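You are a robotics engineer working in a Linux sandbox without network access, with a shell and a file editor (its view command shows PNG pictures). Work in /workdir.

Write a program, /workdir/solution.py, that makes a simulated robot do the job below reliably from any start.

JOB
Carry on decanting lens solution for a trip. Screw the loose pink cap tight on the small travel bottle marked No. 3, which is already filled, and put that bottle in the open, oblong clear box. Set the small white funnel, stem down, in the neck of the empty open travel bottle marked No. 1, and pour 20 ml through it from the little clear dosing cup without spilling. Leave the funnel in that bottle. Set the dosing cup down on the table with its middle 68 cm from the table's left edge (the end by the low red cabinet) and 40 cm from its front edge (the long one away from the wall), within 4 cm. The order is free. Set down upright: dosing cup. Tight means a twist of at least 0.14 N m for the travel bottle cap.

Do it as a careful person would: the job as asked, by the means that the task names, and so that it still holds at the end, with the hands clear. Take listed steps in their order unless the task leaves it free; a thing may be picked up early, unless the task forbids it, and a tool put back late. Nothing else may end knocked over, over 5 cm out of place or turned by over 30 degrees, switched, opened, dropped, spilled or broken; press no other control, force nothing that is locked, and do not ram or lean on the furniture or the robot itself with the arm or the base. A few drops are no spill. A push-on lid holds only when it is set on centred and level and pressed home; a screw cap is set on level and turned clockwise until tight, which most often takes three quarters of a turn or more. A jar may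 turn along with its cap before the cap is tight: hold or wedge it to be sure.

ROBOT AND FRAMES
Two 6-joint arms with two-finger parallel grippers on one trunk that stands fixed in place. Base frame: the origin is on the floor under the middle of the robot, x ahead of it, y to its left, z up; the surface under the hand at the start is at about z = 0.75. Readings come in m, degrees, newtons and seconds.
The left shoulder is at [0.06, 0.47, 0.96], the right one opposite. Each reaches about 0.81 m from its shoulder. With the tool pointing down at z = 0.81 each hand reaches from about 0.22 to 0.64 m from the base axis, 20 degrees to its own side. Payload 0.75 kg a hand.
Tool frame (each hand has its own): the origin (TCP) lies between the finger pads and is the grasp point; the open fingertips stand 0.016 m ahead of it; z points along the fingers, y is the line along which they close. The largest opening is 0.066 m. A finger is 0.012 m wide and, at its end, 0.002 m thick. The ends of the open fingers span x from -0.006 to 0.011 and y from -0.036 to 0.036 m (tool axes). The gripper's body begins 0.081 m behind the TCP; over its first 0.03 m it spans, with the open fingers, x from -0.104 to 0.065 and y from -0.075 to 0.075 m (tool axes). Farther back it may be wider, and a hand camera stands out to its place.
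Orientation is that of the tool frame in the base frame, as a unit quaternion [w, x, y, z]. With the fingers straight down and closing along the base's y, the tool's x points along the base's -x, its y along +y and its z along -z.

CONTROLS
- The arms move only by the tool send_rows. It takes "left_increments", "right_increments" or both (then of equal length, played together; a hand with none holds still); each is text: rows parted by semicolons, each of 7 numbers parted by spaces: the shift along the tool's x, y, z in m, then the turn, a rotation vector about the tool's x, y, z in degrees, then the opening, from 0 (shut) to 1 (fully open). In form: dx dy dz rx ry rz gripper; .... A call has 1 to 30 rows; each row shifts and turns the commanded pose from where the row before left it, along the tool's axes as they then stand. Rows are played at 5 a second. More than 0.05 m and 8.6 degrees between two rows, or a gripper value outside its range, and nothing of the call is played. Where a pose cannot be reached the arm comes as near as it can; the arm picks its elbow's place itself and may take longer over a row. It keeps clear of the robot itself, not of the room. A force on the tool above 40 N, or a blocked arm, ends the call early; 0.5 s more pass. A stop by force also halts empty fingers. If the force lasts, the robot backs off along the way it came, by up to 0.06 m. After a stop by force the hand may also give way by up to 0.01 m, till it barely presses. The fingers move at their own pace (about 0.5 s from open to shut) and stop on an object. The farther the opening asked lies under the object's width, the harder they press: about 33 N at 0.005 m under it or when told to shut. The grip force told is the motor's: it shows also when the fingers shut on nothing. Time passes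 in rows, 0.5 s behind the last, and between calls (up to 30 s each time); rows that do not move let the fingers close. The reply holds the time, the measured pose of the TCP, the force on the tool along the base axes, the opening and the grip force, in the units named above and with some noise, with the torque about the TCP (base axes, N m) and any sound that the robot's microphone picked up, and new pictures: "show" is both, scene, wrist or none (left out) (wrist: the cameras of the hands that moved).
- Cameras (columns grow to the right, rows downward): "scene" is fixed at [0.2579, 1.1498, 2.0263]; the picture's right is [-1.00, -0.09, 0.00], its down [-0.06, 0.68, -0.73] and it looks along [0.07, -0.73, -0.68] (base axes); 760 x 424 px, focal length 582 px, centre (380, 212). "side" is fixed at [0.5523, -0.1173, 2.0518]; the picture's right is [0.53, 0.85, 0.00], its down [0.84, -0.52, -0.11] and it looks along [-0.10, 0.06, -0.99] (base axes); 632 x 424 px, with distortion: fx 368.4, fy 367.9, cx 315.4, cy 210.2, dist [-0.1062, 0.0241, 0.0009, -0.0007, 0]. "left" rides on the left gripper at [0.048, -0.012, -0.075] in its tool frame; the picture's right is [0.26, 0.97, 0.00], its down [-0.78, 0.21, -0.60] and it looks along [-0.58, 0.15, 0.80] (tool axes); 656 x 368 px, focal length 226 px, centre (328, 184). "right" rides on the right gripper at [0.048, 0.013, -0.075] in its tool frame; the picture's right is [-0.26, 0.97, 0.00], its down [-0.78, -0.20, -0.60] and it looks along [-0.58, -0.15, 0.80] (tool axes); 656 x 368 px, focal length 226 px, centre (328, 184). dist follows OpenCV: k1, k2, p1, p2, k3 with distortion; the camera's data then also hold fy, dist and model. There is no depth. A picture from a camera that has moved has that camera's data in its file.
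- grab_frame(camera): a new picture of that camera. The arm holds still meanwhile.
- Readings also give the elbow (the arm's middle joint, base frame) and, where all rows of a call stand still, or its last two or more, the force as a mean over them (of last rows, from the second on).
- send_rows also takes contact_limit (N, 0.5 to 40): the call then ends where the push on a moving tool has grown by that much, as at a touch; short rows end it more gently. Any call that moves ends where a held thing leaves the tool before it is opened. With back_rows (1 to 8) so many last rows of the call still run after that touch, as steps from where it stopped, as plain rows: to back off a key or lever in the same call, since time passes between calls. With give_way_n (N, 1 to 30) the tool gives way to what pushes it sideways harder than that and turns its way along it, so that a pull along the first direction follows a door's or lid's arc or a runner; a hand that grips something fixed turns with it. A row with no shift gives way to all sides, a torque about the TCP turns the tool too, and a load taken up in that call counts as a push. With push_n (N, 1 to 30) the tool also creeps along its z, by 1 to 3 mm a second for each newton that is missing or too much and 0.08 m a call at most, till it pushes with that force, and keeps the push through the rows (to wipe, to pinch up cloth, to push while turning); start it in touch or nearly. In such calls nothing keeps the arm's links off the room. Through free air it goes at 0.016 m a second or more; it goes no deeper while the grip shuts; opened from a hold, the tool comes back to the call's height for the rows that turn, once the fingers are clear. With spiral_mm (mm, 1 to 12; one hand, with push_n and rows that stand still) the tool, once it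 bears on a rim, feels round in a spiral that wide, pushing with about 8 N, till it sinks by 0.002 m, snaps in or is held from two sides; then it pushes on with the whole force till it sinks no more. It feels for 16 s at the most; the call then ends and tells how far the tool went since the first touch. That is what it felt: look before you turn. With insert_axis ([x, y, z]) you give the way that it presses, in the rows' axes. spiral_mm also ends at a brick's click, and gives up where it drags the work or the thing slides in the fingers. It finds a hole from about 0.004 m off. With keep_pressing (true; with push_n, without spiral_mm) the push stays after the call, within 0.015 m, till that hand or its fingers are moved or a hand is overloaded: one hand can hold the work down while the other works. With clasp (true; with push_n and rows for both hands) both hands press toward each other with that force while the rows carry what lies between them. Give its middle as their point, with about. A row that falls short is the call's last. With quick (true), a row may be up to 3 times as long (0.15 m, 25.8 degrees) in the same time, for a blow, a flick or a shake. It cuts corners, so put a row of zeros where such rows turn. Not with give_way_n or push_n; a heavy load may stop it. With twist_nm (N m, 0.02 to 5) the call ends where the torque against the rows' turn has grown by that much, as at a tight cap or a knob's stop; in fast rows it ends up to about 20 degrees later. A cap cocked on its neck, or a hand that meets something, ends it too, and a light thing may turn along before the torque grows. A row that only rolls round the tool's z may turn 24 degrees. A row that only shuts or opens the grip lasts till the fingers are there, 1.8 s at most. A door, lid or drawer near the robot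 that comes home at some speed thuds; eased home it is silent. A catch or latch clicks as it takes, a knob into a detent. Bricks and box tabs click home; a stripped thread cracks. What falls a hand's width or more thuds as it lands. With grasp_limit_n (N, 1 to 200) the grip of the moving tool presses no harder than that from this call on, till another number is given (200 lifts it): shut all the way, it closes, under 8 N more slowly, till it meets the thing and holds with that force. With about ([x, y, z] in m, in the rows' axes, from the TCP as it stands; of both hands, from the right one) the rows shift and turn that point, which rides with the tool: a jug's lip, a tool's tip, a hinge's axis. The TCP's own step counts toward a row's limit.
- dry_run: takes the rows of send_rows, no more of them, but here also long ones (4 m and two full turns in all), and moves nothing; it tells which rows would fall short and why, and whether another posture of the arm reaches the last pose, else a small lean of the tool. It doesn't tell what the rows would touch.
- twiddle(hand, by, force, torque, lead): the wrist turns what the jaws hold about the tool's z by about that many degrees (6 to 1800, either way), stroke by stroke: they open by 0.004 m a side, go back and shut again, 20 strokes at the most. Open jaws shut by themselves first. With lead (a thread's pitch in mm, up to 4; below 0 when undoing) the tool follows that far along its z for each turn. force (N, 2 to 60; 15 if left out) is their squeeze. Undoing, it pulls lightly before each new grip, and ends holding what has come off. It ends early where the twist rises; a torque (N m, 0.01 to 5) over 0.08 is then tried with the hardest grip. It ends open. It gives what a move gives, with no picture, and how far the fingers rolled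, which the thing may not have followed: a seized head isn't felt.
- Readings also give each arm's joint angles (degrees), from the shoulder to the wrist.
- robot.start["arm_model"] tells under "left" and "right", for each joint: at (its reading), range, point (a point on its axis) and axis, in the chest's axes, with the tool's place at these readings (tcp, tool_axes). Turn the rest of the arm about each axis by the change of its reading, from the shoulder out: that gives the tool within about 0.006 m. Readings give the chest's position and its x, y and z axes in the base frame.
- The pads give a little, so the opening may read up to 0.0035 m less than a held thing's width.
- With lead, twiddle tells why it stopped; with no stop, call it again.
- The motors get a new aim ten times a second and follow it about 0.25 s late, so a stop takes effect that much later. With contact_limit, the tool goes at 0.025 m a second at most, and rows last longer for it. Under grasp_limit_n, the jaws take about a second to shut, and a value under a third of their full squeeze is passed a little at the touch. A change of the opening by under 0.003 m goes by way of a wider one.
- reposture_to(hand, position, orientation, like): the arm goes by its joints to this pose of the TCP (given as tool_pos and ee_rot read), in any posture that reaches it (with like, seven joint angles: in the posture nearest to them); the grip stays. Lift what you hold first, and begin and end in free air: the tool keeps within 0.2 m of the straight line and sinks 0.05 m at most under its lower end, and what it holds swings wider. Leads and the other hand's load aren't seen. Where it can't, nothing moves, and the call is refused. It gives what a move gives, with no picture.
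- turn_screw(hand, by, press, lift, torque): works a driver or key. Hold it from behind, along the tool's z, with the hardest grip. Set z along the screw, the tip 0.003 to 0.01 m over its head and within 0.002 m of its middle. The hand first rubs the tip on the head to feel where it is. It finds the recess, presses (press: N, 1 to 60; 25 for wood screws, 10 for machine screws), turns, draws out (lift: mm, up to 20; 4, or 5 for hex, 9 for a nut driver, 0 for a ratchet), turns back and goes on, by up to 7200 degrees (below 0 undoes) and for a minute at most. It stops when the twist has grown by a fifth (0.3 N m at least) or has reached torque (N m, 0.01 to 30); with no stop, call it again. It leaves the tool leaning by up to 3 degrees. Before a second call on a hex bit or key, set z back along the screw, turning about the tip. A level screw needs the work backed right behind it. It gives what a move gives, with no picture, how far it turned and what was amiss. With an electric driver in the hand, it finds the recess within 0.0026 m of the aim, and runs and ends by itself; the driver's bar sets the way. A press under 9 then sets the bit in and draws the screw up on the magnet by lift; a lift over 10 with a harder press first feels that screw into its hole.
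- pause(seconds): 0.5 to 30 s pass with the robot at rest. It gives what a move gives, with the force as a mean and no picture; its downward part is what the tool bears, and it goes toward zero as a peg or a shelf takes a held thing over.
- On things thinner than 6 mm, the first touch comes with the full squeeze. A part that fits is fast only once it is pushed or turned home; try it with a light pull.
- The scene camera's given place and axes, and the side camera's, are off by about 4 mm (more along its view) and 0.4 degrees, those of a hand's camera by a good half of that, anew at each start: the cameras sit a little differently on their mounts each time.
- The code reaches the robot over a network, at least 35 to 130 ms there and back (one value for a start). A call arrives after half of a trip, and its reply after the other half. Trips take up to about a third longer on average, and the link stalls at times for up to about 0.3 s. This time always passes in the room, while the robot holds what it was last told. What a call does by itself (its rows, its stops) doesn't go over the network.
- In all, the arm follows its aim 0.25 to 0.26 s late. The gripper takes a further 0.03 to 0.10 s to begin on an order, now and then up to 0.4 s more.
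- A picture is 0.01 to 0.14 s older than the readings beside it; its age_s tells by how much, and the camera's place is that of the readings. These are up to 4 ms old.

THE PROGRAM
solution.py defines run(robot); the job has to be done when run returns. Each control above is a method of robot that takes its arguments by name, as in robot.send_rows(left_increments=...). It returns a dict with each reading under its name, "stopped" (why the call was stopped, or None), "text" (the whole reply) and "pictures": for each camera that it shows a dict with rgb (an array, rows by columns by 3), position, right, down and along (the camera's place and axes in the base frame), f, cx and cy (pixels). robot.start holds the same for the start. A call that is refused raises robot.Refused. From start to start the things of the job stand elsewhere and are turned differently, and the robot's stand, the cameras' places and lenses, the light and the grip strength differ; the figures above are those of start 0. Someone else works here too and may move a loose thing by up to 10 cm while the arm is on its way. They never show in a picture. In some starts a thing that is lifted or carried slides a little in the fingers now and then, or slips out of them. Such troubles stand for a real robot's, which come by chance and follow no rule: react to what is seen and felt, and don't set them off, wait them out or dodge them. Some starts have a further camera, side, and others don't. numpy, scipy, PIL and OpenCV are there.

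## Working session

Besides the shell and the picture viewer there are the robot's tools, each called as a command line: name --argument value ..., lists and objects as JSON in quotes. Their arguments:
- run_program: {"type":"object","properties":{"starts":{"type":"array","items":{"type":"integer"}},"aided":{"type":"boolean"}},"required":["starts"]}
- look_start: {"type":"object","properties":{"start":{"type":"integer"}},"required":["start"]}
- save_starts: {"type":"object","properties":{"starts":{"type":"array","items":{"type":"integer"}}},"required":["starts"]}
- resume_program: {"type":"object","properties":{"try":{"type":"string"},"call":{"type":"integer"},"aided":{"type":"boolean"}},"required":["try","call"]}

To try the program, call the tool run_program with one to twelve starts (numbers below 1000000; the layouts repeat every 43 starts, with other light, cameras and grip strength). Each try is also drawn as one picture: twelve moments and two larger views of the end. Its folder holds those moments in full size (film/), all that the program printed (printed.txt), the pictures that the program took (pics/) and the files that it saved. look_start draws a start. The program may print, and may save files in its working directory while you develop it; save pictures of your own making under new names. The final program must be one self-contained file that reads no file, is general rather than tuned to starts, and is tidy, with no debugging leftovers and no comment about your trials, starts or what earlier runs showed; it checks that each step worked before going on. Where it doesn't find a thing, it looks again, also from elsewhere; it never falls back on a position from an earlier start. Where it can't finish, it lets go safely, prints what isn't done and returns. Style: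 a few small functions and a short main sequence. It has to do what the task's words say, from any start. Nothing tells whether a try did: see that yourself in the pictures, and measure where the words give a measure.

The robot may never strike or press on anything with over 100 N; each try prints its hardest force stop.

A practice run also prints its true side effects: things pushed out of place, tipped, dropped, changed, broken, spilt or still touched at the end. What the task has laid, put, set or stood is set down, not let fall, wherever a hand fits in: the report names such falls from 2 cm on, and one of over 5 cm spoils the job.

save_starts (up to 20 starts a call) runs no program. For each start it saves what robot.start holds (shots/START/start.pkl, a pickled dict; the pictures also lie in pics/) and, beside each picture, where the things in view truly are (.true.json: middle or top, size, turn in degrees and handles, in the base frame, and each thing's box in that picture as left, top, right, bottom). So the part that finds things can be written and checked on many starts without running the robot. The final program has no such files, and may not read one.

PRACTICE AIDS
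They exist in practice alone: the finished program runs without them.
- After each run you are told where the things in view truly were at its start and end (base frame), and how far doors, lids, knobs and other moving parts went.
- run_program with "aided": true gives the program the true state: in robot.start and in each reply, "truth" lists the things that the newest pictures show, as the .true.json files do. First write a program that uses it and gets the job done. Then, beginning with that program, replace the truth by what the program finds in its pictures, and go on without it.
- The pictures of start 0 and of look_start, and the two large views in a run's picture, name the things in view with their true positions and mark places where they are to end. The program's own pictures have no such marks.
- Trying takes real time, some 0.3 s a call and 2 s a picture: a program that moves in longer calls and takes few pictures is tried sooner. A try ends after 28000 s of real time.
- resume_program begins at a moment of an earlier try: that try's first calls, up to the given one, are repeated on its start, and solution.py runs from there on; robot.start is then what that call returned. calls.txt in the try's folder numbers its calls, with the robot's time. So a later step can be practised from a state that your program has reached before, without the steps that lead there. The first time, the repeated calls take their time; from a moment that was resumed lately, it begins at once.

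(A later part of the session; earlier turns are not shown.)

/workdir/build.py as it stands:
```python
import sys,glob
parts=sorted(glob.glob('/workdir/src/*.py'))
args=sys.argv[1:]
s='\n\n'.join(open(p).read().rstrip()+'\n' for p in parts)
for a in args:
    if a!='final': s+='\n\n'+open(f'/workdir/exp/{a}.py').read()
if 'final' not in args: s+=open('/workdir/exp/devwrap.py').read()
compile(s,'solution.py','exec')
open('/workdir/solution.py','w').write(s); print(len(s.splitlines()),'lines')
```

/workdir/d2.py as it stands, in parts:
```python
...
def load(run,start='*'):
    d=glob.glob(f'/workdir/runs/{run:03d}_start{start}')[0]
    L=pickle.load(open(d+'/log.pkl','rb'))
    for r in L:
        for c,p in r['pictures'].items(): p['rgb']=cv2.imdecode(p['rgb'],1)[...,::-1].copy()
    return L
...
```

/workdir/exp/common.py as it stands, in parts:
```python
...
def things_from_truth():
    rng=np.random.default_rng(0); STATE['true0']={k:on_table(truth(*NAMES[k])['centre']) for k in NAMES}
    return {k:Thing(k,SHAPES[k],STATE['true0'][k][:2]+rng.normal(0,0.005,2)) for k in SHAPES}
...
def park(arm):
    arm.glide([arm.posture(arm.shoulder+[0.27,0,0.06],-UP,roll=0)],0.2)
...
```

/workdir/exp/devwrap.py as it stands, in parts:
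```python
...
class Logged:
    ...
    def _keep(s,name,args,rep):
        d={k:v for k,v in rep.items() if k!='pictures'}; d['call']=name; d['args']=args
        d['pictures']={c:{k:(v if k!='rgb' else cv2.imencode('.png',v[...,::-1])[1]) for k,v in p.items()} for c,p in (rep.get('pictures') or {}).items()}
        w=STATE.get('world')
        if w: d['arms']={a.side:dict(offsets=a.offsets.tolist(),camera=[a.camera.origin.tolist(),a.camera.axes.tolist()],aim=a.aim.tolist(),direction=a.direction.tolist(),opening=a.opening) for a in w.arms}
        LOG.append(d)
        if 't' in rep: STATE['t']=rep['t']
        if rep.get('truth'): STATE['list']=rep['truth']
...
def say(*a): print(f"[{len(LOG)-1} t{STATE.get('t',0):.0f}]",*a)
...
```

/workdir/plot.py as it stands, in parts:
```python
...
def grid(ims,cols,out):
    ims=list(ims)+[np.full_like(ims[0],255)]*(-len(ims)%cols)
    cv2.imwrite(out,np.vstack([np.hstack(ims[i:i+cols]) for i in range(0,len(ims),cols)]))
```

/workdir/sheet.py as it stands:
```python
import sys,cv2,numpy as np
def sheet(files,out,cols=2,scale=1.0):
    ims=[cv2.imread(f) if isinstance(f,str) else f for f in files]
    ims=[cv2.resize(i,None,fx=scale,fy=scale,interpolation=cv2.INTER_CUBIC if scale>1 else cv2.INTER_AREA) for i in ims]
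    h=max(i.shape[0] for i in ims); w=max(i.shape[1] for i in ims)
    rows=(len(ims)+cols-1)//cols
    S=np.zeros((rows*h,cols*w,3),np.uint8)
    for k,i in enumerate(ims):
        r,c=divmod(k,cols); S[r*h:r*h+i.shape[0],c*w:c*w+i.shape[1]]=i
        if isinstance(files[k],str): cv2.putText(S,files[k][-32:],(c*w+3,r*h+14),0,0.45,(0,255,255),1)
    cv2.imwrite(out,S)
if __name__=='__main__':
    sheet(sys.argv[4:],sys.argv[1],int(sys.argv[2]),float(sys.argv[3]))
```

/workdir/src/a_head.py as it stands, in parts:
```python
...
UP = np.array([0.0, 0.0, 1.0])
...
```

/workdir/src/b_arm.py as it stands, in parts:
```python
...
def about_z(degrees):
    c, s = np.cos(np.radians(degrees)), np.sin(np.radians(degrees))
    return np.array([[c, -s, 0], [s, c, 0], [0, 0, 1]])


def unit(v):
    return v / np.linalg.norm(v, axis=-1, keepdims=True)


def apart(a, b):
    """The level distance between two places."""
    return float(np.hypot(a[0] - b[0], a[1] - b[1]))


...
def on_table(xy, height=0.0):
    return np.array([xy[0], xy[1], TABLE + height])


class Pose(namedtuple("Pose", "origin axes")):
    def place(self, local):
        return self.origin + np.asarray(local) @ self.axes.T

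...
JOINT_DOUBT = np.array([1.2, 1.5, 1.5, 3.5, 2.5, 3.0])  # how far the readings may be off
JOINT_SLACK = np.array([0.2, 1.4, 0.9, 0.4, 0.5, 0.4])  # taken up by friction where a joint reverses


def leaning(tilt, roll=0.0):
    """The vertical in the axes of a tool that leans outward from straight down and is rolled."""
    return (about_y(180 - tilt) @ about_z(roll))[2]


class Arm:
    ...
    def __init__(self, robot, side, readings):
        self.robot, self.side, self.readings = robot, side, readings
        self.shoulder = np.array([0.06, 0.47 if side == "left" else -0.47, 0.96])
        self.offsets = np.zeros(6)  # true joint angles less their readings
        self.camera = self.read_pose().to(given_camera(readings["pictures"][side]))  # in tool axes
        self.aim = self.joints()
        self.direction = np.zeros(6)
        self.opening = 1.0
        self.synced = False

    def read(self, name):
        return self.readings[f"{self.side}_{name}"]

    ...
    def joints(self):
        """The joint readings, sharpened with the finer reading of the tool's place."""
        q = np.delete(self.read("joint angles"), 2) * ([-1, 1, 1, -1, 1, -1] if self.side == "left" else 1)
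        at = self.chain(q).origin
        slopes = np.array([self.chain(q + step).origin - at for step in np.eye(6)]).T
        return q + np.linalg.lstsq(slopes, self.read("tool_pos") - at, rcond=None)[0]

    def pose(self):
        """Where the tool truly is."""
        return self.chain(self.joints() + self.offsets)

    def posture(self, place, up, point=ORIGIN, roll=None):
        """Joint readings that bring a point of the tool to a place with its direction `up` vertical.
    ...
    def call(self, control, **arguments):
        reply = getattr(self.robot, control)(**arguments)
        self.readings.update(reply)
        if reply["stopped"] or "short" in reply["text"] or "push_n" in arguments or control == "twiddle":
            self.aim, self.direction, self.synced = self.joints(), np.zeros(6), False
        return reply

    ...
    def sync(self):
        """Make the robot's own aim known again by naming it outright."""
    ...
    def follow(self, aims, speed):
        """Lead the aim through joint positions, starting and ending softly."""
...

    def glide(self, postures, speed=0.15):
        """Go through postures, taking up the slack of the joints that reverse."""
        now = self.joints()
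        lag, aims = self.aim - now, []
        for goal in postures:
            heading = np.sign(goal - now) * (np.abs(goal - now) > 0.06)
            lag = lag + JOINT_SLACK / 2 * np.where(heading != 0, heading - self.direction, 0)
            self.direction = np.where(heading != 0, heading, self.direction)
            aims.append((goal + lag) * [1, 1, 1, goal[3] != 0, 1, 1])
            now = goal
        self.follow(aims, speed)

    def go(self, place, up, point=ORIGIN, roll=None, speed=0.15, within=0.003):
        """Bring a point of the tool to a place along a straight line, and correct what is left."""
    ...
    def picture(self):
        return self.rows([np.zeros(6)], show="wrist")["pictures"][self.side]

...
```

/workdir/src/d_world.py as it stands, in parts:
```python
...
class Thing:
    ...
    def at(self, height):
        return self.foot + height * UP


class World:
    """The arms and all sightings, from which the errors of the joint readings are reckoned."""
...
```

```bash
cd /workdir && python3 - <<'EOF'
s=open('src/b_arm.py').read()
a=s.index("    def glide("); b=s.index("    def go(")
s=s[:a]+'''    def glide(self, postures, speed=0.15):
        """Go through postures, aiming as far ahead of each joint as its friction needs."""
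        now = self.joints()
        lag, aims = self.aim - now, []
        for goal in postures:
            lag = np.where(goal > now + 0.05, np.maximum(lag, LEAD_RISING), lag)
            lag = np.where(goal < now - 0.05, np.minimum(lag, LEAD_FALLING), lag)
            aims.append(goal + lag * [1, 1, 1, 0, 1, 0])
            now = goal
        self.follow(aims, speed)

'''+s[b:]
s=s.replace("""JOINT_SLACK = np.array([0.2, 1.4, 0.9, 0.4, 0.5, 0.4])  # taken up by friction where a joint reverses
""","""LEAD_RISING = np.array([0.07, -0.2, 0.05, 0, 0.1, 0])  # how far a joint's aim has to lead it
LEAD_FALLING = np.array([-0.07, -1.6, -0.7, 0, -0.3, 0])
""")
s=s.replace("        self.direction = np.zeros(6)\n","")
s=s.replace("self.aim, self.direction, self.synced = self.joints(), np.zeros(6), False","self.aim, self.synced = self.joints(), False")
open('src/b_arm.py','w').write(s)
s=open('exp/devwrap.py').read()
s=s.replace("direction=a.direction.tolist(),","")
open('exp/devwrap.py','w').write(s)
EOF
cat > exp/e9.py <<'EOF'
def run(robot):
    w=World(robot); L,R=w.arms
    for a in w.arms: a.sync(); park(a)
    rng=np.random.default_rng(int(robot.start['left_tool_pos'][0]*1e4))
    for arm,tilt,tip in ((R,30,np.array([.027,0,.046])),(L,0,np.array([0,0,.021]))):
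        up=leaning(tilt)
        for k in range(6):
            p=arm.shoulder+about_z(rng.uniform(30,60)*(1 if arm is R else -1))@[rng.uniform(.42,.62) if arm is R else rng.uniform(.4,.53),0,0]; p[2]=0.87
            arm.go(p+0.04*UP,up,tip,within=1); out=[]
            def step(h):
                arm.glide([arm.posture(p+h*UP,up,tip)],0.04); e=arm.pose().place(tip)-p; out.append('%.1f/%.1f'%(1e3*np.hypot(*e[:2]),1e3*e[2])); return e
            for h in (0.016,0.009,0.005): e=step(h)
            for i in range(8):
                if np.hypot(*e[:2])<0.0008 and e[2]<0.005: break
                e=step(min(0.003,e[2]) if e[2]>0.0015 else 0.003)
            out.append('|')
            if k%2: step(-0.003)
            else:
                q=arm.joints(); q[1]+=np.degrees(0.006/apart(p,arm.shoulder)); arm.glide([q*[1,1,1,arm is L,1,1]],0.04); e=arm.pose().place(tip)-p
                d=unit((p-arm.shoulder)*[1,1,0]); out.append('dip r%.1f t%.1f z%.1f'%(1e3*e@d,1e3*np.cross(d,e)[2],1e3*e[2]))
            say(arm.side[0],' '.join(out))
        park(arm)
EOF
python3 build.py common e9
```

```text
584 lines
```

run_program --starts '[2,5,9]' --aided true

```text
start 2: the program ran to its end; ended at 128 s after 74 calls; force stops 0; side effects: none; picture: runs/016_start2/film.png
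truly, at the start (base frame, m): travel bottle middle [0.449, 0.245, 0.79], turned -10.0 degrees; travel box middle [0.594, 0.001, 0.78], turned -56.0 degrees; small funnel middle [0.381, 0.113, 0.778], turned -109.0 degrees; travel bottle middle [0.404, -0.084, 0.79], turned -156.0 degrees; dosing cup middle [0.467, -0.336, 0.771], turned 48.0 degrees; table top [0.615, -0.02, 0.75], turned -90.0 degrees; travel bottle cap middle [0.33, 0.19, 0.761], turned -90.0 degrees
truly, at the end (base frame, m): travel bottle middle [0.449, 0.245, 0.79], turned -10.0 degrees; travel box middle [0.594, 0.001, 0.78], turned -56.0 degrees; small funnel middle [0.381, 0.113, 0.778], turned -109.0 degrees; travel bottle middle [0.404, -0.084, 0.79], turned -156.0 degrees; dosing cup middle [0.467, -0.336, 0.771], turned 48.0 degrees; table top [0.615, -0.02, 0.75], turned -90.0 degrees; microfibre cloth middle [0.543, -0.592, 0.753], its own corners [[0.454, -0.51, 0.753], [0.46, -0.676, 0.753], [0.627, -0.672, 0.753], [0.621, -0.506, 0.753]], 100% lying open; travel bottle cap middle [0.33, 0.19, 0.761], turned -90.0 degrees; lens case cap middle [0.684, -0.525, 0.783], turned -90.0 degrees
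truly, parts that move: lens solution bottle flip lid turns from 0 (shut) to 150 (open) degrees: -0 at the start, -0 to -0 on the way, -0 at the end
[9 t20] r 3.1/18.6 0.2/8.1 0.4/4.3 | dip r-1.7 t-0.6 z-2.6
[14 t27] r 0.2/16.5 0.8/8.9 0.6/4.5 | 0.9/-4.2
[22 t38] r 0.5/15.5 0.1/9.3 0.8/5.2 0.9/2.3 1.5/0.4 0.4/2.4 | dip r0.5 t-0.3 z-4.2
[28 t47] r 2.9/15.6 0.5/9.7 1.1/5.2 0.6/3.0 | 0.7/-2.9
[33 t57] r 0.9/14.6 1.2/4.9 0.5/4.1 | dip r-2.0 t-0.8 z-6.9
[39 t66] r 1.2/16.6 1.3/9.0 0.4/5.2 0.4/2.8 | 1.7/-2.3
[46 t82] l 0.9/14.8 0.5/8.1 0.9/3.9 0.6/2.3 | dip r-0.6 t0.6 z-5.4
[51 t91] l 2.3/15.6 0.8/9.4 0.7/4.2 | 0.9/-3.6
[57 t101] l 0.6/15.7 0.6/8.5 1.0/4.3 0.8/3.5 | dip r-2.6 t0.0 z-4.2
[62 t109] l 0.8/16.9 0.7/10.6 0.5/4.1 | 0.5/-2.9
[67 t116] l 1.2/16.3 0.6/8.6 0.6/3.9 | dip r-1.7 t0.4 z-2.9
[73 t125] l 0.7/16.3 0.1/8.4 0.3/5.8 0.5/2.7 | 0.4/-2.8

start 5: the program ran to its end; ended at 144 s after 82 calls; force stops 0; side effects: none; picture: runs/016_start5/film.png
truly, at the start (base frame, m): travel bottle middle [0.365, 0.043, 0.79], turned -173.0 degrees; travel box middle [0.594, 0.005, 0.78], turned 81.0 degrees; small funnel middle [0.285, 0.02, 0.778], turned -159.0 degrees; travel bottle middle [0.302, -0.207, 0.79], turned 29.0 degrees; dosing cup middle [0.395, -0.254, 0.771], turned -73.0 degrees; table top [0.565, -0.07, 0.75], turned -90.0 degrees; travel bottle cap middle [0.28, 0.14, 0.761], turned -90.0 degrees
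truly, at the end (base frame, m): travel bottle middle [0.365, 0.043, 0.79], turned -173.0 degrees; travel box middle [0.594, 0.005, 0.78], turned 81.0 degrees; small funnel middle [0.285, 0.02, 0.778], turned -159.0 degrees; travel bottle middle [0.302, -0.207, 0.79], turned 29.0 degrees; dosing cup middle [0.395, -0.254, 0.771], turned -73.0 degrees; table top [0.565, -0.07, 0.75], turned -90.0 degrees; microfibre cloth middle [0.493, -0.642, 0.753], its own corners [[0.404, -0.56, 0.753], [0.41, -0.726, 0.753], [0.577, -0.722, 0.753], [0.571, -0.556, 0.753]], 100% lying open; travel bottle cap middle [0.28, 0.14, 0.761], turned -90.0 degrees; lens case cap middle [0.665, -0.593, 0.783], turned -90.0 degrees
truly, parts that move: lens solution bottle flip lid turns from 0 (shut) to 150 (open) degrees: -0 at the start, -0 to -0 on the way, -0 at the end
[12 t24] r 0.4/13.5 0.9/6.1 1.0/4.7 1.5/-0.7 1.9/0.5 0.6/1.4 | dip r-1.7 t-0.6 z-7.6
[23 t41] r 0.5/15.1 0.4/10.0 0.9/3.9 1.6/3.3 1.0/1.8 1.0/1.6 1.0/2.1 1.2/1.9 0.7/0.9 | 0.5/-3.1
[29 t51] r 0.9/15.8 0.7/8.7 1.4/2.5 0.5/2.4 | dip r-0.4 t0.2 z-5.4
[34 t59] r 1.3/16.5 1.3/8.2 0.2/3.5 | 0.7/-3.0
[40 t70] r 1.4/13.7 0.8/8.9 1.1/4.3 0.8/2.4 | dip r-3.4 t0.3 z-5.6
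[46 t79] r 0.7/16.1 0.2/9.2 1.8/5.2 0.7/3.0 | 1.3/-4.1
[54 t96] l 0.4/15.5 1.5/8.5 1.1/4.8 0.8/2.3 0.7/2.3 | dip r-0.8 t0.6 z-5.3
[60 t106] l 1.0/14.1 1.2/7.2 0.3/5.3 0.5/1.2 | 1.7/-8.5
[65 t114] l 0.2/15.0 0.4/8.2 0.5/4.3 | dip r-1.2 t1.3 z-2.8
[70 t122] l 1.0/15.2 1.0/6.5 0.7/3.9 | 0.6/-5.2
[75 t130] l 0.8/14.6 0.7/7.5 0.8/4.8 | dip r-1.6 t-0.8 z-5.4
[81 t140] l 1.0/15.0 0.9/7.2 0.9/2.6 0.5/1.9 | 0.7/-4.9

start 9: the program ran to its end; ended at 118 s after 69 calls; force stops 0; side effects: none; picture: runs/016_start9/film.png
truly, at the start (base frame, m): travel bottle middle [0.448, 0.211, 0.79], turned -136.0 degrees; travel box middle [0.584, 0.164, 0.78], turned 88.0 degrees; small funnel middle [0.32, -0.029, 0.778], turned 170.0 degrees; travel bottle middle [0.422, 0.059, 0.79], turned 79.0 degrees; dosing cup middle [0.436, -0.27, 0.771], turned 71.0 degrees; table top [0.615, 0.03, 0.75], turned -90.0 degrees; travel bottle cap middle [0.33, 0.24, 0.761], turned -90.0 degrees
truly, at the end (base frame, m): travel bottle middle [0.448, 0.211, 0.79], turned -136.0 degrees; travel box middle [0.584, 0.164, 0.78], turned 88.0 degrees; small funnel middle [0.32, -0.029, 0.778], turned 170.0 degrees; travel bottle middle [0.422, 0.059, 0.79], turned 79.0 degrees; dosing cup middle [0.436, -0.27, 0.771], turned 71.0 degrees; table top [0.615, 0.03, 0.75], turned -90.0 degrees; travel bottle cap middle [0.33, 0.24, 0.761], turned -90.0 degrees; microfibre cloth middle [0.543, -0.542, 0.753], its own corners [[0.454, -0.46, 0.753], [0.46, -0.626, 0.753], [0.627, -0.622, 0.753], [0.621, -0.456, 0.753]], 100% lying open
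truly, parts that move: lens solution bottle flip lid turns from 0 (shut) to 150 (open) degrees: -0 at the start, -0 to -0 on the way, -0 at the end
[9 t18] r 2.1/17.5 0.4/9.3 0.3/5.0 | dip r-1.9 t-0.3 z-1.9
[14 t27] r 0.6/15.5 0.8/7.8 0.5/3.6 | 1.1/-3.9
[20 t35] r 0.5/15.7 0.6/8.9 0.4/5.2 0.3/3.1 | dip r-0.4 t0.3 z-3.6
[25 t44] r 1.7/14.5 0.6/8.7 0.6/3.9 | 0.5/-4.0
[32 t54] r 0.6/15.7 1.6/7.8 1.3/3.0 1.1/2.8 0.4/2.1 | dip r-2.0 t-0.2 z-3.2
[37 t61] r 0.2/15.6 0.4/8.1 0.4/3.7 | 0.7/-4.6
[43 t76] l 1.8/13.8 1.1/7.1 0.2/3.7 | dip r-1.1 t0.3 z-3.6
[48 t83] l 1.1/14.6 0.5/8.3 0.6/3.9 | 0.8/-3.2
[53 t91] l 1.8/14.4 0.6/8.3 0.2/4.6 | dip r-2.2 t-0.1 z-4.5
[58 t99] l 0.3/14.1 0.5/7.0 0.5/3.4 | 0.2/-4.6
[63 t107] l 0.6/15.5 0.9/7.4 0.5/4.4 | dip r-2.3 t-0.0 z-5.4
[68 t114] l 0.7/15.2 0.8/8.0 0.5/3.2 | 0.4/-3.9
```

```bash
cd /workdir && sed -i 's/LEAD_RISING = np.array(\[0.07, -0.2,/LEAD_RISING = np.array([0.07, -0.25,/' src/b_arm.py && cat > exp/e10.py <<'EOF'
def run(robot):
    w=World(robot); T=things_from_truth(); L,R=w.arms
    for a in w.arms: a.sync(); park(a)
    robot.grab_frame(camera='scene')
    for arm,targets in ((R,[(0.45,-0.33),(0.33,-0.08),(0.55,-0.08)]),(L,[(0.32,0.14),(0.52,0.22),(0.55,0.04)])):
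        for xy in targets:
            arm.glide([arm.posture(on_table(xy),leaning(25),np.array([0,0,0.30]))],0.2); arm.picture()
        for n in ('cup','b1') if arm is R else ('cap','funnel','b3'):
            th=T[n]; arm.glide([arm.posture(th.at(th.height/2),leaning(35),np.array([0,0,0.15]))],0.2); arm.picture()
        box=STATE['true0']['box']
        if (apart(box,R.shoulder)<apart(box,L.shoulder))==(arm is R):
            arm.glide([arm.posture(box+0.03*UP,leaning(30),np.array([0,0,0.26]))],0.2); arm.picture()
        park(arm)
EOF
python3 build.py common e10
```

```text
575 lines
```

run_program --starts '[0,1,3,4,5,7,11,13,16,23,28,31]' --aided true

```text
start 0: the program ran to its end; ended at 61 s after 31 calls; force stops 0; side effects: none; picture: runs/017_start0/film.png
truly, at the start (base frame, m): travel bottle middle [0.542, 0.259, 0.79], turned 51.0 degrees; travel box middle [0.586, -0.027, 0.78], turned 80.0 degrees; small funnel middle [0.454, 0.057, 0.778], turned 42.0 degrees; travel bottle middle [0.365, -0.044, 0.79], turned 59.0 degrees; dosing cup middle [0.443, -0.332, 0.771], turned -110.0 degrees; table top [0.615, -0.02, 0.75], turned -90.0 degrees; travel bottle cap middle [0.33, 0.19, 0.761], turned -90.0 degrees
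truly, at the end (base frame, m): travel bottle middle [0.542, 0.259, 0.79], turned 51.0 degrees; travel box middle [0.586, -0.027, 0.78], turned 80.0 degrees; small funnel middle [0.454, 0.057, 0.778], turned 42.0 degrees; travel bottle middle [0.365, -0.044, 0.79], turned 59.0 degrees; dosing cup middle [0.443, -0.332, 0.771], turned -110.0 degrees; table top [0.615, -0.02, 0.75], turned -90.0 degrees; microfibre cloth middle [0.543, -0.592, 0.753], its own corners [[0.454, -0.51, 0.753], [0.461, -0.676, 0.753], [0.627, -0.672, 0.753], [0.621, -0.506, 0.753]], 100% lying open; travel bottle cap middle [0.33, 0.19, 0.761], turned -90.0 degrees
truly, parts that move: lens solution bottle flip lid turns from 0 (shut) to 150 (open) degrees: -0 at the start, -0 to -0 on the way, -0 at the end

start 1: the program ran to its end; ended at 60 s after 31 calls; force stops 0; side effects: none; picture: runs/017_start1/film.png
truly, at the start (base frame, m): travel bottle middle [0.445, 0.052, 0.79], turned -134.0 degrees; travel box middle [0.615, -0.142, 0.78], turned 159.0 degrees; small funnel middle [0.344, -0.072, 0.778], turned -177.0 degrees; travel bottle middle [0.337, -0.148, 0.79], turned -179.0 degrees; dosing cup middle [0.409, -0.328, 0.771], turned 160.0 degrees; table top [0.565, -0.07, 0.75], turned -90.0 degrees; travel bottle cap middle [0.28, 0.14, 0.761], turned -90.0 degrees
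truly, at the end (base frame, m): travel bottle middle [0.445, 0.052, 0.79], turned -134.0 degrees; travel box middle [0.615, -0.142, 0.78], turned 159.0 degrees; small funnel middle [0.344, -0.072, 0.778], turned -177.0 degrees; travel bottle middle [0.337, -0.148, 0.79], turned -179.0 degrees; dosing cup middle [0.409, -0.328, 0.771], turned 160.0 degrees; table top [0.565, -0.07, 0.75], turned -90.0 degrees; microfibre cloth middle [0.493, -0.642, 0.753], its own corners [[0.404, -0.56, 0.753], [0.41, -0.726, 0.753], [0.577, -0.722, 0.753], [0.571, -0.556, 0.753]], 100% lying open; travel bottle cap middle [0.28, 0.14, 0.761], turned -90.0 degrees; lens case cap middle [0.693, -0.575, 0.783], turned -90.0 degrees
truly, parts that move: lens solution bottle flip lid turns from 0 (shut) to 150 (open) degrees: -0 at the start, -0 to -0 on the way, -0 at the end

start 3: the program ran to its end; ended at 63 s after 31 calls; force stops 0; side effects: none; picture: runs/017_start3/film.png
truly, at the start (base frame, m): travel bottle middle [0.452, 0.051, 0.79], turned -172.0 degrees; travel box middle [0.649, -0.05, 0.78], turned 101.0 degrees; small funnel middle [0.248, 0.026, 0.778], turned -94.0 degrees; travel bottle middle [0.36, 0.011, 0.79], turned -171.0 degrees; dosing cup middle [0.388, -0.406, 0.771], turned -37.0 degrees; table top [0.565, -0.07, 0.75], turned -90.0 degrees; travel bottle cap middle [0.28, 0.14, 0.761], turned -90.0 degrees
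truly, at the end (base frame, m): travel bottle middle [0.452, 0.051, 0.79], turned -172.0 degrees; travel box middle [0.649, -0.05, 0.78], turned 101.0 degrees; small funnel middle [0.248, 0.026, 0.778], turned -94.0 degrees; travel bottle middle [0.36, 0.011, 0.79], turned -171.0 degrees; dosing cup middle [0.388, -0.406, 0.771], turned -37.0 degrees; table top [0.565, -0.07, 0.75], turned -90.0 degrees; microfibre cloth middle [0.493, -0.642, 0.753], its own corners [[0.404, -0.56, 0.753], [0.41, -0.726, 0.753], [0.577, -0.722, 0.753], [0.571, -0.556, 0.753]], 100% lying open; travel bottle cap middle [0.28, 0.14, 0.761], turned -90.0 degrees; lens case cap middle [0.665, -0.611, 0.783], turned -90.0 degrees
truly, parts that move: lens solution bottle flip lid turns from 0 (shut) to 150 (open) degrees: -0 at the start, -0 to -0 on the way, -0 at the end

start 4: the program ran to its end; ended at 62 s after 31 calls; force stops 0; side effects: none; picture: runs/017_start4/film.png
truly, at the start (base frame, m): travel bottle middle [0.421, 0.036, 0.79], turned -6.0 degrees; travel box middle [0.611, 0.094, 0.78], turned -60.0 degrees; small funnel middle [0.342, 0.0, 0.778], turned -30.0 degrees; travel bottle middle [0.289, 0.073, 0.79], turned 78.0 degrees; dosing cup middle [0.381, -0.372, 0.771], turned -173.0 degrees; table top [0.565, -0.02, 0.75], turned -90.0 degrees; travel bottle cap middle [0.28, 0.19, 0.761], turned -90.0 degrees
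truly, at the end (base frame, m): travel bottle middle [0.421, 0.036, 0.79], turned -6.0 degrees; travel box middle [0.611, 0.094, 0.78], turned -60.0 degrees; small funnel middle [0.342, 0.0, 0.778], turned -30.0 degrees; travel bottle middle [0.289, 0.073, 0.79], turned 78.0 degrees; dosing cup middle [0.381, -0.372, 0.771], turned -173.0 degrees; table top [0.565, -0.02, 0.75], turned -90.0 degrees; microfibre cloth middle [0.493, -0.592, 0.753], its own corners [[0.404, -0.51, 0.753], [0.411, -0.676, 0.753], [0.577, -0.672, 0.753], [0.571, -0.506, 0.753]], 100% lying open; travel bottle cap middle [0.28, 0.19, 0.761], turned -90.0 degrees; lens case cap middle [0.646, -0.525, 0.783], turned -90.0 degrees
truly, parts that move: lens solution bottle flip lid turns from 0 (shut) to 150 (open) degrees: -0 at the start, -0 to -0 on the way, -0 at the end

start 5: the program ran to its end; ended at 60 s after 31 calls; force stops 0; side effects: none; picture: runs/017_start5/film.png
truly, at the start (base frame, m): travel bottle middle [0.365, 0.043, 0.79], turned -173.0 degrees; travel box middle [0.594, 0.005, 0.78], turned 81.0 degrees; small funnel middle [0.285, 0.02, 0.778], turned -159.0 degrees; travel bottle middle [0.302, -0.207, 0.79], turned 29.0 degrees; dosing cup middle [0.395, -0.254, 0.771], turned -73.0 degrees; table top [0.565, -0.07, 0.75], turned -90.0 degrees; travel bottle cap middle [0.28, 0.14, 0.761], turned -90.0 degrees
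truly, at the end (base frame, m): travel bottle middle [0.365, 0.043, 0.79], turned -173.0 degrees; travel box middle [0.594, 0.005, 0.78], turned 81.0 degrees; small funnel middle [0.285, 0.02, 0.778], turned -159.0 degrees; travel bottle middle [0.302, -0.207, 0.79], turned 29.0 degrees; dosing cup middle [0.395, -0.254, 0.771], turned -73.0 degrees; table top [0.565, -0.07, 0.75], turned -90.0 degrees; microfibre cloth middle [0.493, -0.642, 0.753], its own corners [[0.404, -0.56, 0.753], [0.41, -0.726, 0.753], [0.577, -0.722, 0.753], [0.571, -0.556, 0.753]], 100% lying open; travel bottle cap middle [0.28, 0.14, 0.761], turned -90.0 degrees; lens case cap middle [0.665, -0.593, 0.783], turned -90.0 degrees
truly, parts that move: lens solution bottle flip lid turns from 0 (shut) to 150 (open) degrees: -0 at the start, -0 to -0 on the way, -0 at the end

start 7: the program ran to its end; ended at 61 s after 31 calls; force stops 0; side effects: none; picture: runs/017_start7/film.png
truly, at the start (base frame, m): travel bottle middle [0.456, 0.103, 0.79], turned 53.0 degrees; travel box middle [0.602, 0.031, 0.78], turned 131.0 degrees; small funnel middle [0.283, 0.014, 0.778], turned -122.0 degrees; travel bottle middle [0.315, -0.07, 0.79], turned -64.0 degrees; dosing cup middle [0.503, -0.103, 0.771], turned 74.0 degrees; table top [0.615, 0.03, 0.75], turned -90.0 degrees; travel bottle cap middle [0.33, 0.24, 0.761], turned -90.0 degrees
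truly, at the end (base frame, m): travel bottle middle [0.456, 0.103, 0.79], turned 53.0 degrees; travel box middle [0.602, 0.031, 0.78], turned 131.0 degrees; small funnel middle [0.283, 0.014, 0.778], turned -122.0 degrees; travel bottle middle [0.315, -0.07, 0.79], turned -64.0 degrees; dosing cup middle [0.503, -0.103, 0.771], turned 74.0 degrees; table top [0.615, 0.03, 0.75], turned -90.0 degrees; travel bottle cap middle [0.33, 0.24, 0.761], turned -90.0 degrees; microfibre cloth middle [0.543, -0.542, 0.753], its own corners [[0.454, -0.46, 0.753], [0.46, -0.626, 0.753], [0.627, -0.622, 0.753], [0.621, -0.456, 0.753]], 100% lying open; lens case cap middle [0.685, -0.475, 0.783], turned -90.0 degrees; kitchen scale middle [0.535, -0.755, 0.759], turned -90.0 degrees; kitchen scale tare button middle [0.449, -0.81, 0.769], slid to -0.0 (shut 0.0, open 0.002)
truly, parts that move: kitchen scale tare button slides from 0 (shut) to 2 (open) mm: -0 at the start, -0 to -0 on the way, -0 at the end; lens solution bottle flip lid turns from 0 (shut) to 150 (open) degrees: -0 at the start, -0 to -0 on the way, -0 at the end

start 11: the program ran to its end; ended at 57 s after 31 calls; force stops 0; side effects: none; picture: runs/017_start11/film.png
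truly, at the start (base frame, m): travel bottle middle [0.491, 0.122, 0.79], turned -68.0 degrees; travel box middle [0.499, -0.018, 0.78], turned 6.0 degrees; small funnel middle [0.258, 0.12, 0.778], turned 55.0 degrees; travel bottle middle [0.444, -0.189, 0.79], turned -116.0 degrees; dosing cup middle [0.467, -0.252, 0.771], turned -98.0 degrees; table top [0.615, -0.07, 0.75], turned -90.0 degrees; travel bottle cap middle [0.33, 0.14, 0.761], turned -90.0 degrees
truly, at the end (base frame, m): travel bottle middle [0.491, 0.122, 0.79], turned -68.0 degrees; travel box middle [0.499, -0.018, 0.78], turned 6.0 degrees; small funnel middle [0.258, 0.12, 0.778], turned 55.0 degrees; travel bottle middle [0.444, -0.189, 0.79], turned -116.0 degrees; dosing cup middle [0.467, -0.252, 0.771], turned -98.0 degrees; table top [0.615, -0.07, 0.75], turned -90.0 degrees; microfibre cloth middle [0.543, -0.642, 0.753], its own corners [[0.454, -0.56, 0.753], [0.461, -0.726, 0.753], [0.627, -0.722, 0.753], [0.621, -0.556, 0.753]], 100% lying open; travel bottle cap middle [0.33, 0.14, 0.761], turned -90.0 degrees; lens case cap middle [0.689, -0.575, 0.783], turned -90.0 degrees

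start 13: the program ran to its end; ended at 59 s after 31 calls; force stops 0; side effects: none; picture: runs/017_start13/film.png
truly, at the start (base frame, m): travel bottle middle [0.474, -0.025, 0.79], turned -88.0 degrees; travel box middle [0.692, -0.145, 0.78], turned 114.0 degrees; small funnel middle [0.255, 0.007, 0.778], turned 81.0 degrees; travel bottle middle [0.293, -0.104, 0.79], turned 83.0 degrees; dosing cup middle [0.471, -0.226, 0.771], turned 77.0 degrees; table top [0.615, -0.12, 0.75], turned -90.0 degrees; travel bottle cap middle [0.33, 0.09, 0.761], turned -90.0 degrees
truly, at the end (base frame, m): travel bottle middle [0.474, -0.025, 0.79], turned -88.0 degrees; travel box middle [0.692, -0.145, 0.78], turned 114.0 degrees; small funnel middle [0.255, 0.007, 0.778], turned 81.0 degrees; travel bottle middle [0.293, -0.104, 0.79], turned 83.0 degrees; dosing cup middle [0.471, -0.226, 0.771], turned 77.0 degrees; table top [0.615, -0.12, 0.75], turned -90.0 degrees; microfibre cloth middle [0.543, -0.692, 0.753], its own corners [[0.454, -0.61, 0.753], [0.46, -0.776, 0.753], [0.627, -0.772, 0.753], [0.621, -0.606, 0.753]], 100% lying open
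truly, parts that move: lens solution bottle flip lid turns from 0 (shut) to 150 (open) degrees: -0 at the start, -0 to -0 on the way, -0 at the end

start 16: the program ran to its end; ended at 57 s after 31 calls; force stops 0; side effects: none; picture: runs/017_start16/film.png
truly, at the start (base frame, m): travel bottle middle [0.48, 0.147, 0.79], turned 92.0 degrees; travel box middle [0.661, -0.143, 0.78], turned 99.0 degrees; small funnel middle [0.226, -0.092, 0.778], turned 44.0 degrees; travel bottle middle [0.453, -0.138, 0.79], turned -43.0 degrees; dosing cup middle [0.51, -0.268, 0.771], turned 53.0 degrees; table top [0.615, -0.12, 0.75], turned -90.0 degrees; travel bottle cap middle [0.33, 0.09, 0.761], turned -90.0 degrees
truly, at the end (base frame, m): travel bottle middle [0.48, 0.147, 0.79], turned 92.0 degrees; travel box middle [0.661, -0.143, 0.78], turned 99.0 degrees; small funnel middle [0.226, -0.092, 0.778], turned 44.0 degrees; travel bottle middle [0.453, -0.138, 0.79], turned -43.0 degrees; dosing cup middle [0.51, -0.268, 0.771], turned 53.0 degrees; table top [0.615, -0.12, 0.75], turned -90.0 degrees; microfibre cloth middle [0.543, -0.692, 0.753], its own corners [[0.454, -0.61, 0.753], [0.461, -0.776, 0.753], [0.627, -0.772, 0.753], [0.621, -0.606, 0.753]], 100% lying open

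start 23: the program ran to its end; ended at 57 s after 31 calls; force stops 0; side effects: none; picture: runs/017_start23/film.png
truly, at the start (base frame, m): travel bottle middle [0.42, 0.219, 0.79], turned -83.0 degrees; travel box middle [0.531, 0.145, 0.78], turned -116.0 degrees; small funnel middle [0.268, 0.025, 0.778], turned -67.0 degrees; travel bottle middle [0.448, -0.11, 0.79], turned 89.0 degrees; dosing cup middle [0.505, -0.125, 0.771], turned 162.0 degrees; table top [0.615, 0.03, 0.75], turned -90.0 degrees; travel bottle cap middle [0.33, 0.24, 0.761], turned -90.0 degrees
truly, at the end (base frame, m): travel bottle middle [0.42, 0.219, 0.79], turned -83.0 degrees; travel box middle [0.531, 0.145, 0.78], turned -116.0 degrees; small funnel middle [0.268, 0.025, 0.778], turned -67.0 degrees; travel bottle middle [0.448, -0.11, 0.79], turned 89.0 degrees; dosing cup middle [0.505, -0.125, 0.771], turned 162.0 degrees; table top [0.615, 0.03, 0.75], turned -90.0 degrees; travel bottle cap middle [0.33, 0.24, 0.761], turned -90.0 degrees; microfibre cloth middle [0.543, -0.542, 0.753], its own corners [[0.454, -0.46, 0.753], [0.46, -0.626, 0.753], [0.627, -0.622, 0.753], [0.621, -0.456, 0.753]], 100% lying open; lens case cap middle [0.679, -0.475, 0.783], turned -90.0 degrees; kitchen scale middle [0.529, -0.755, 0.759], turned -90.0 degrees; kitchen scale tare button middle [0.443, -0.81, 0.769], slid to -0.0 (shut 0.0, open 0.002)
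truly, parts that move: kitchen scale tare button slides from 0 (shut) to 2 (open) mm: -0 at the start, -0 to -0 on the way, -0 at the end

start 28: the program ran to its end; ended at 59 s after 31 calls; force stops 0; side effects: none; picture: runs/017_start28/film.png
truly, at the start (base frame, m): travel bottle middle [0.637, 0.292, 0.79], turned 159.0 degrees; travel box middle [0.656, 0.081, 0.78], turned 172.0 degrees; small funnel middle [0.47, 0.132, 0.778], turned -43.0 degrees; travel bottle middle [0.394, -0.021, 0.79], turned -43.0 degrees; dosing cup middle [0.571, -0.263, 0.771], turned -9.0 degrees; table top [0.665, 0.03, 0.75], turned -90.0 degrees; travel bottle cap middle [0.38, 0.24, 0.761], turned -90.0 degrees
truly, at the end (base frame, m): travel bottle middle [0.637, 0.292, 0.79], turned 159.0 degrees; travel box middle [0.656, 0.081, 0.78], turned 172.0 degrees; small funnel middle [0.47, 0.132, 0.778], turned -43.0 degrees; travel bottle middle [0.394, -0.021, 0.79], turned -43.0 degrees; dosing cup middle [0.571, -0.263, 0.771], turned -9.0 degrees; table top [0.665, 0.03, 0.75], turned -90.0 degrees; travel bottle cap middle [0.38, 0.24, 0.761], turned -90.0 degrees; microfibre cloth middle [0.593, -0.542, 0.753], its own corners [[0.504, -0.46, 0.753], [0.51, -0.626, 0.753], [0.677, -0.622, 0.753], [0.671, -0.456, 0.753]], 100% lying open
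truly, parts that move: lens solution bottle flip lid turns from 0 (shut) to 150 (open) degrees: -0 at the start, -0 to -0 on the way, -0 at the end

start 31: the program ran to its end; ended at 62 s after 31 calls; force stops 0; side effects: none; picture: runs/017_start31/film.png
truly, at the start (base frame, m): travel bottle middle [0.44, -0.07, 0.79], turned 115.0 degrees; travel box middle [0.674, -0.09, 0.78], turned 43.0 degrees; small funnel middle [0.352, -0.045, 0.778], turned -143.0 degrees; travel bottle middle [0.251, -0.104, 0.79], turned 71.0 degrees; dosing cup middle [0.482, -0.357, 0.771], turned 78.0 degrees; table top [0.615, -0.12, 0.75], turned -90.0 degrees; travel bottle cap middle [0.33, 0.09, 0.761], turned -90.0 degrees
truly, at the end (base frame, m): travel bottle middle [0.44, -0.07, 0.79], turned 115.0 degrees; travel box middle [0.674, -0.09, 0.78], turned 43.0 degrees; small funnel middle [0.352, -0.045, 0.778], turned -143.0 degrees; travel bottle middle [0.251, -0.104, 0.79], turned 71.0 degrees; dosing cup middle [0.482, -0.357, 0.771], turned 78.0 degrees; table top [0.615, -0.12, 0.75], turned -90.0 degrees; microfibre cloth middle [0.543, -0.692, 0.753], its own corners [[0.454, -0.61, 0.753], [0.46, -0.776, 0.753], [0.627, -0.772, 0.753], [0.621, -0.606, 0.753]], 100% lying open; lens case cap middle [0.672, -0.625, 0.783], turned -90.0 degrees
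truly, parts that move: lens solution bottle flip lid turns from 0 (shut) to 150 (open) degrees: -0 at the start, -0 to -0 on the way, -0 at the end
```

```bash
cd /workdir && python3 - <<'EOF'
from d2 import *
L=load(17,11); ims=[]
for i,r in enumerate(L[1:],1):
    for c,p in r['pictures'].items():
        ims.append(cv2.resize(p['rgb'][...,::-1],(492,276),interpolation=cv2.INTER_AREA))
from plot import grid
grid(ims[:12],3,'v/a.png')
EOF
```

```text
(no output)
```

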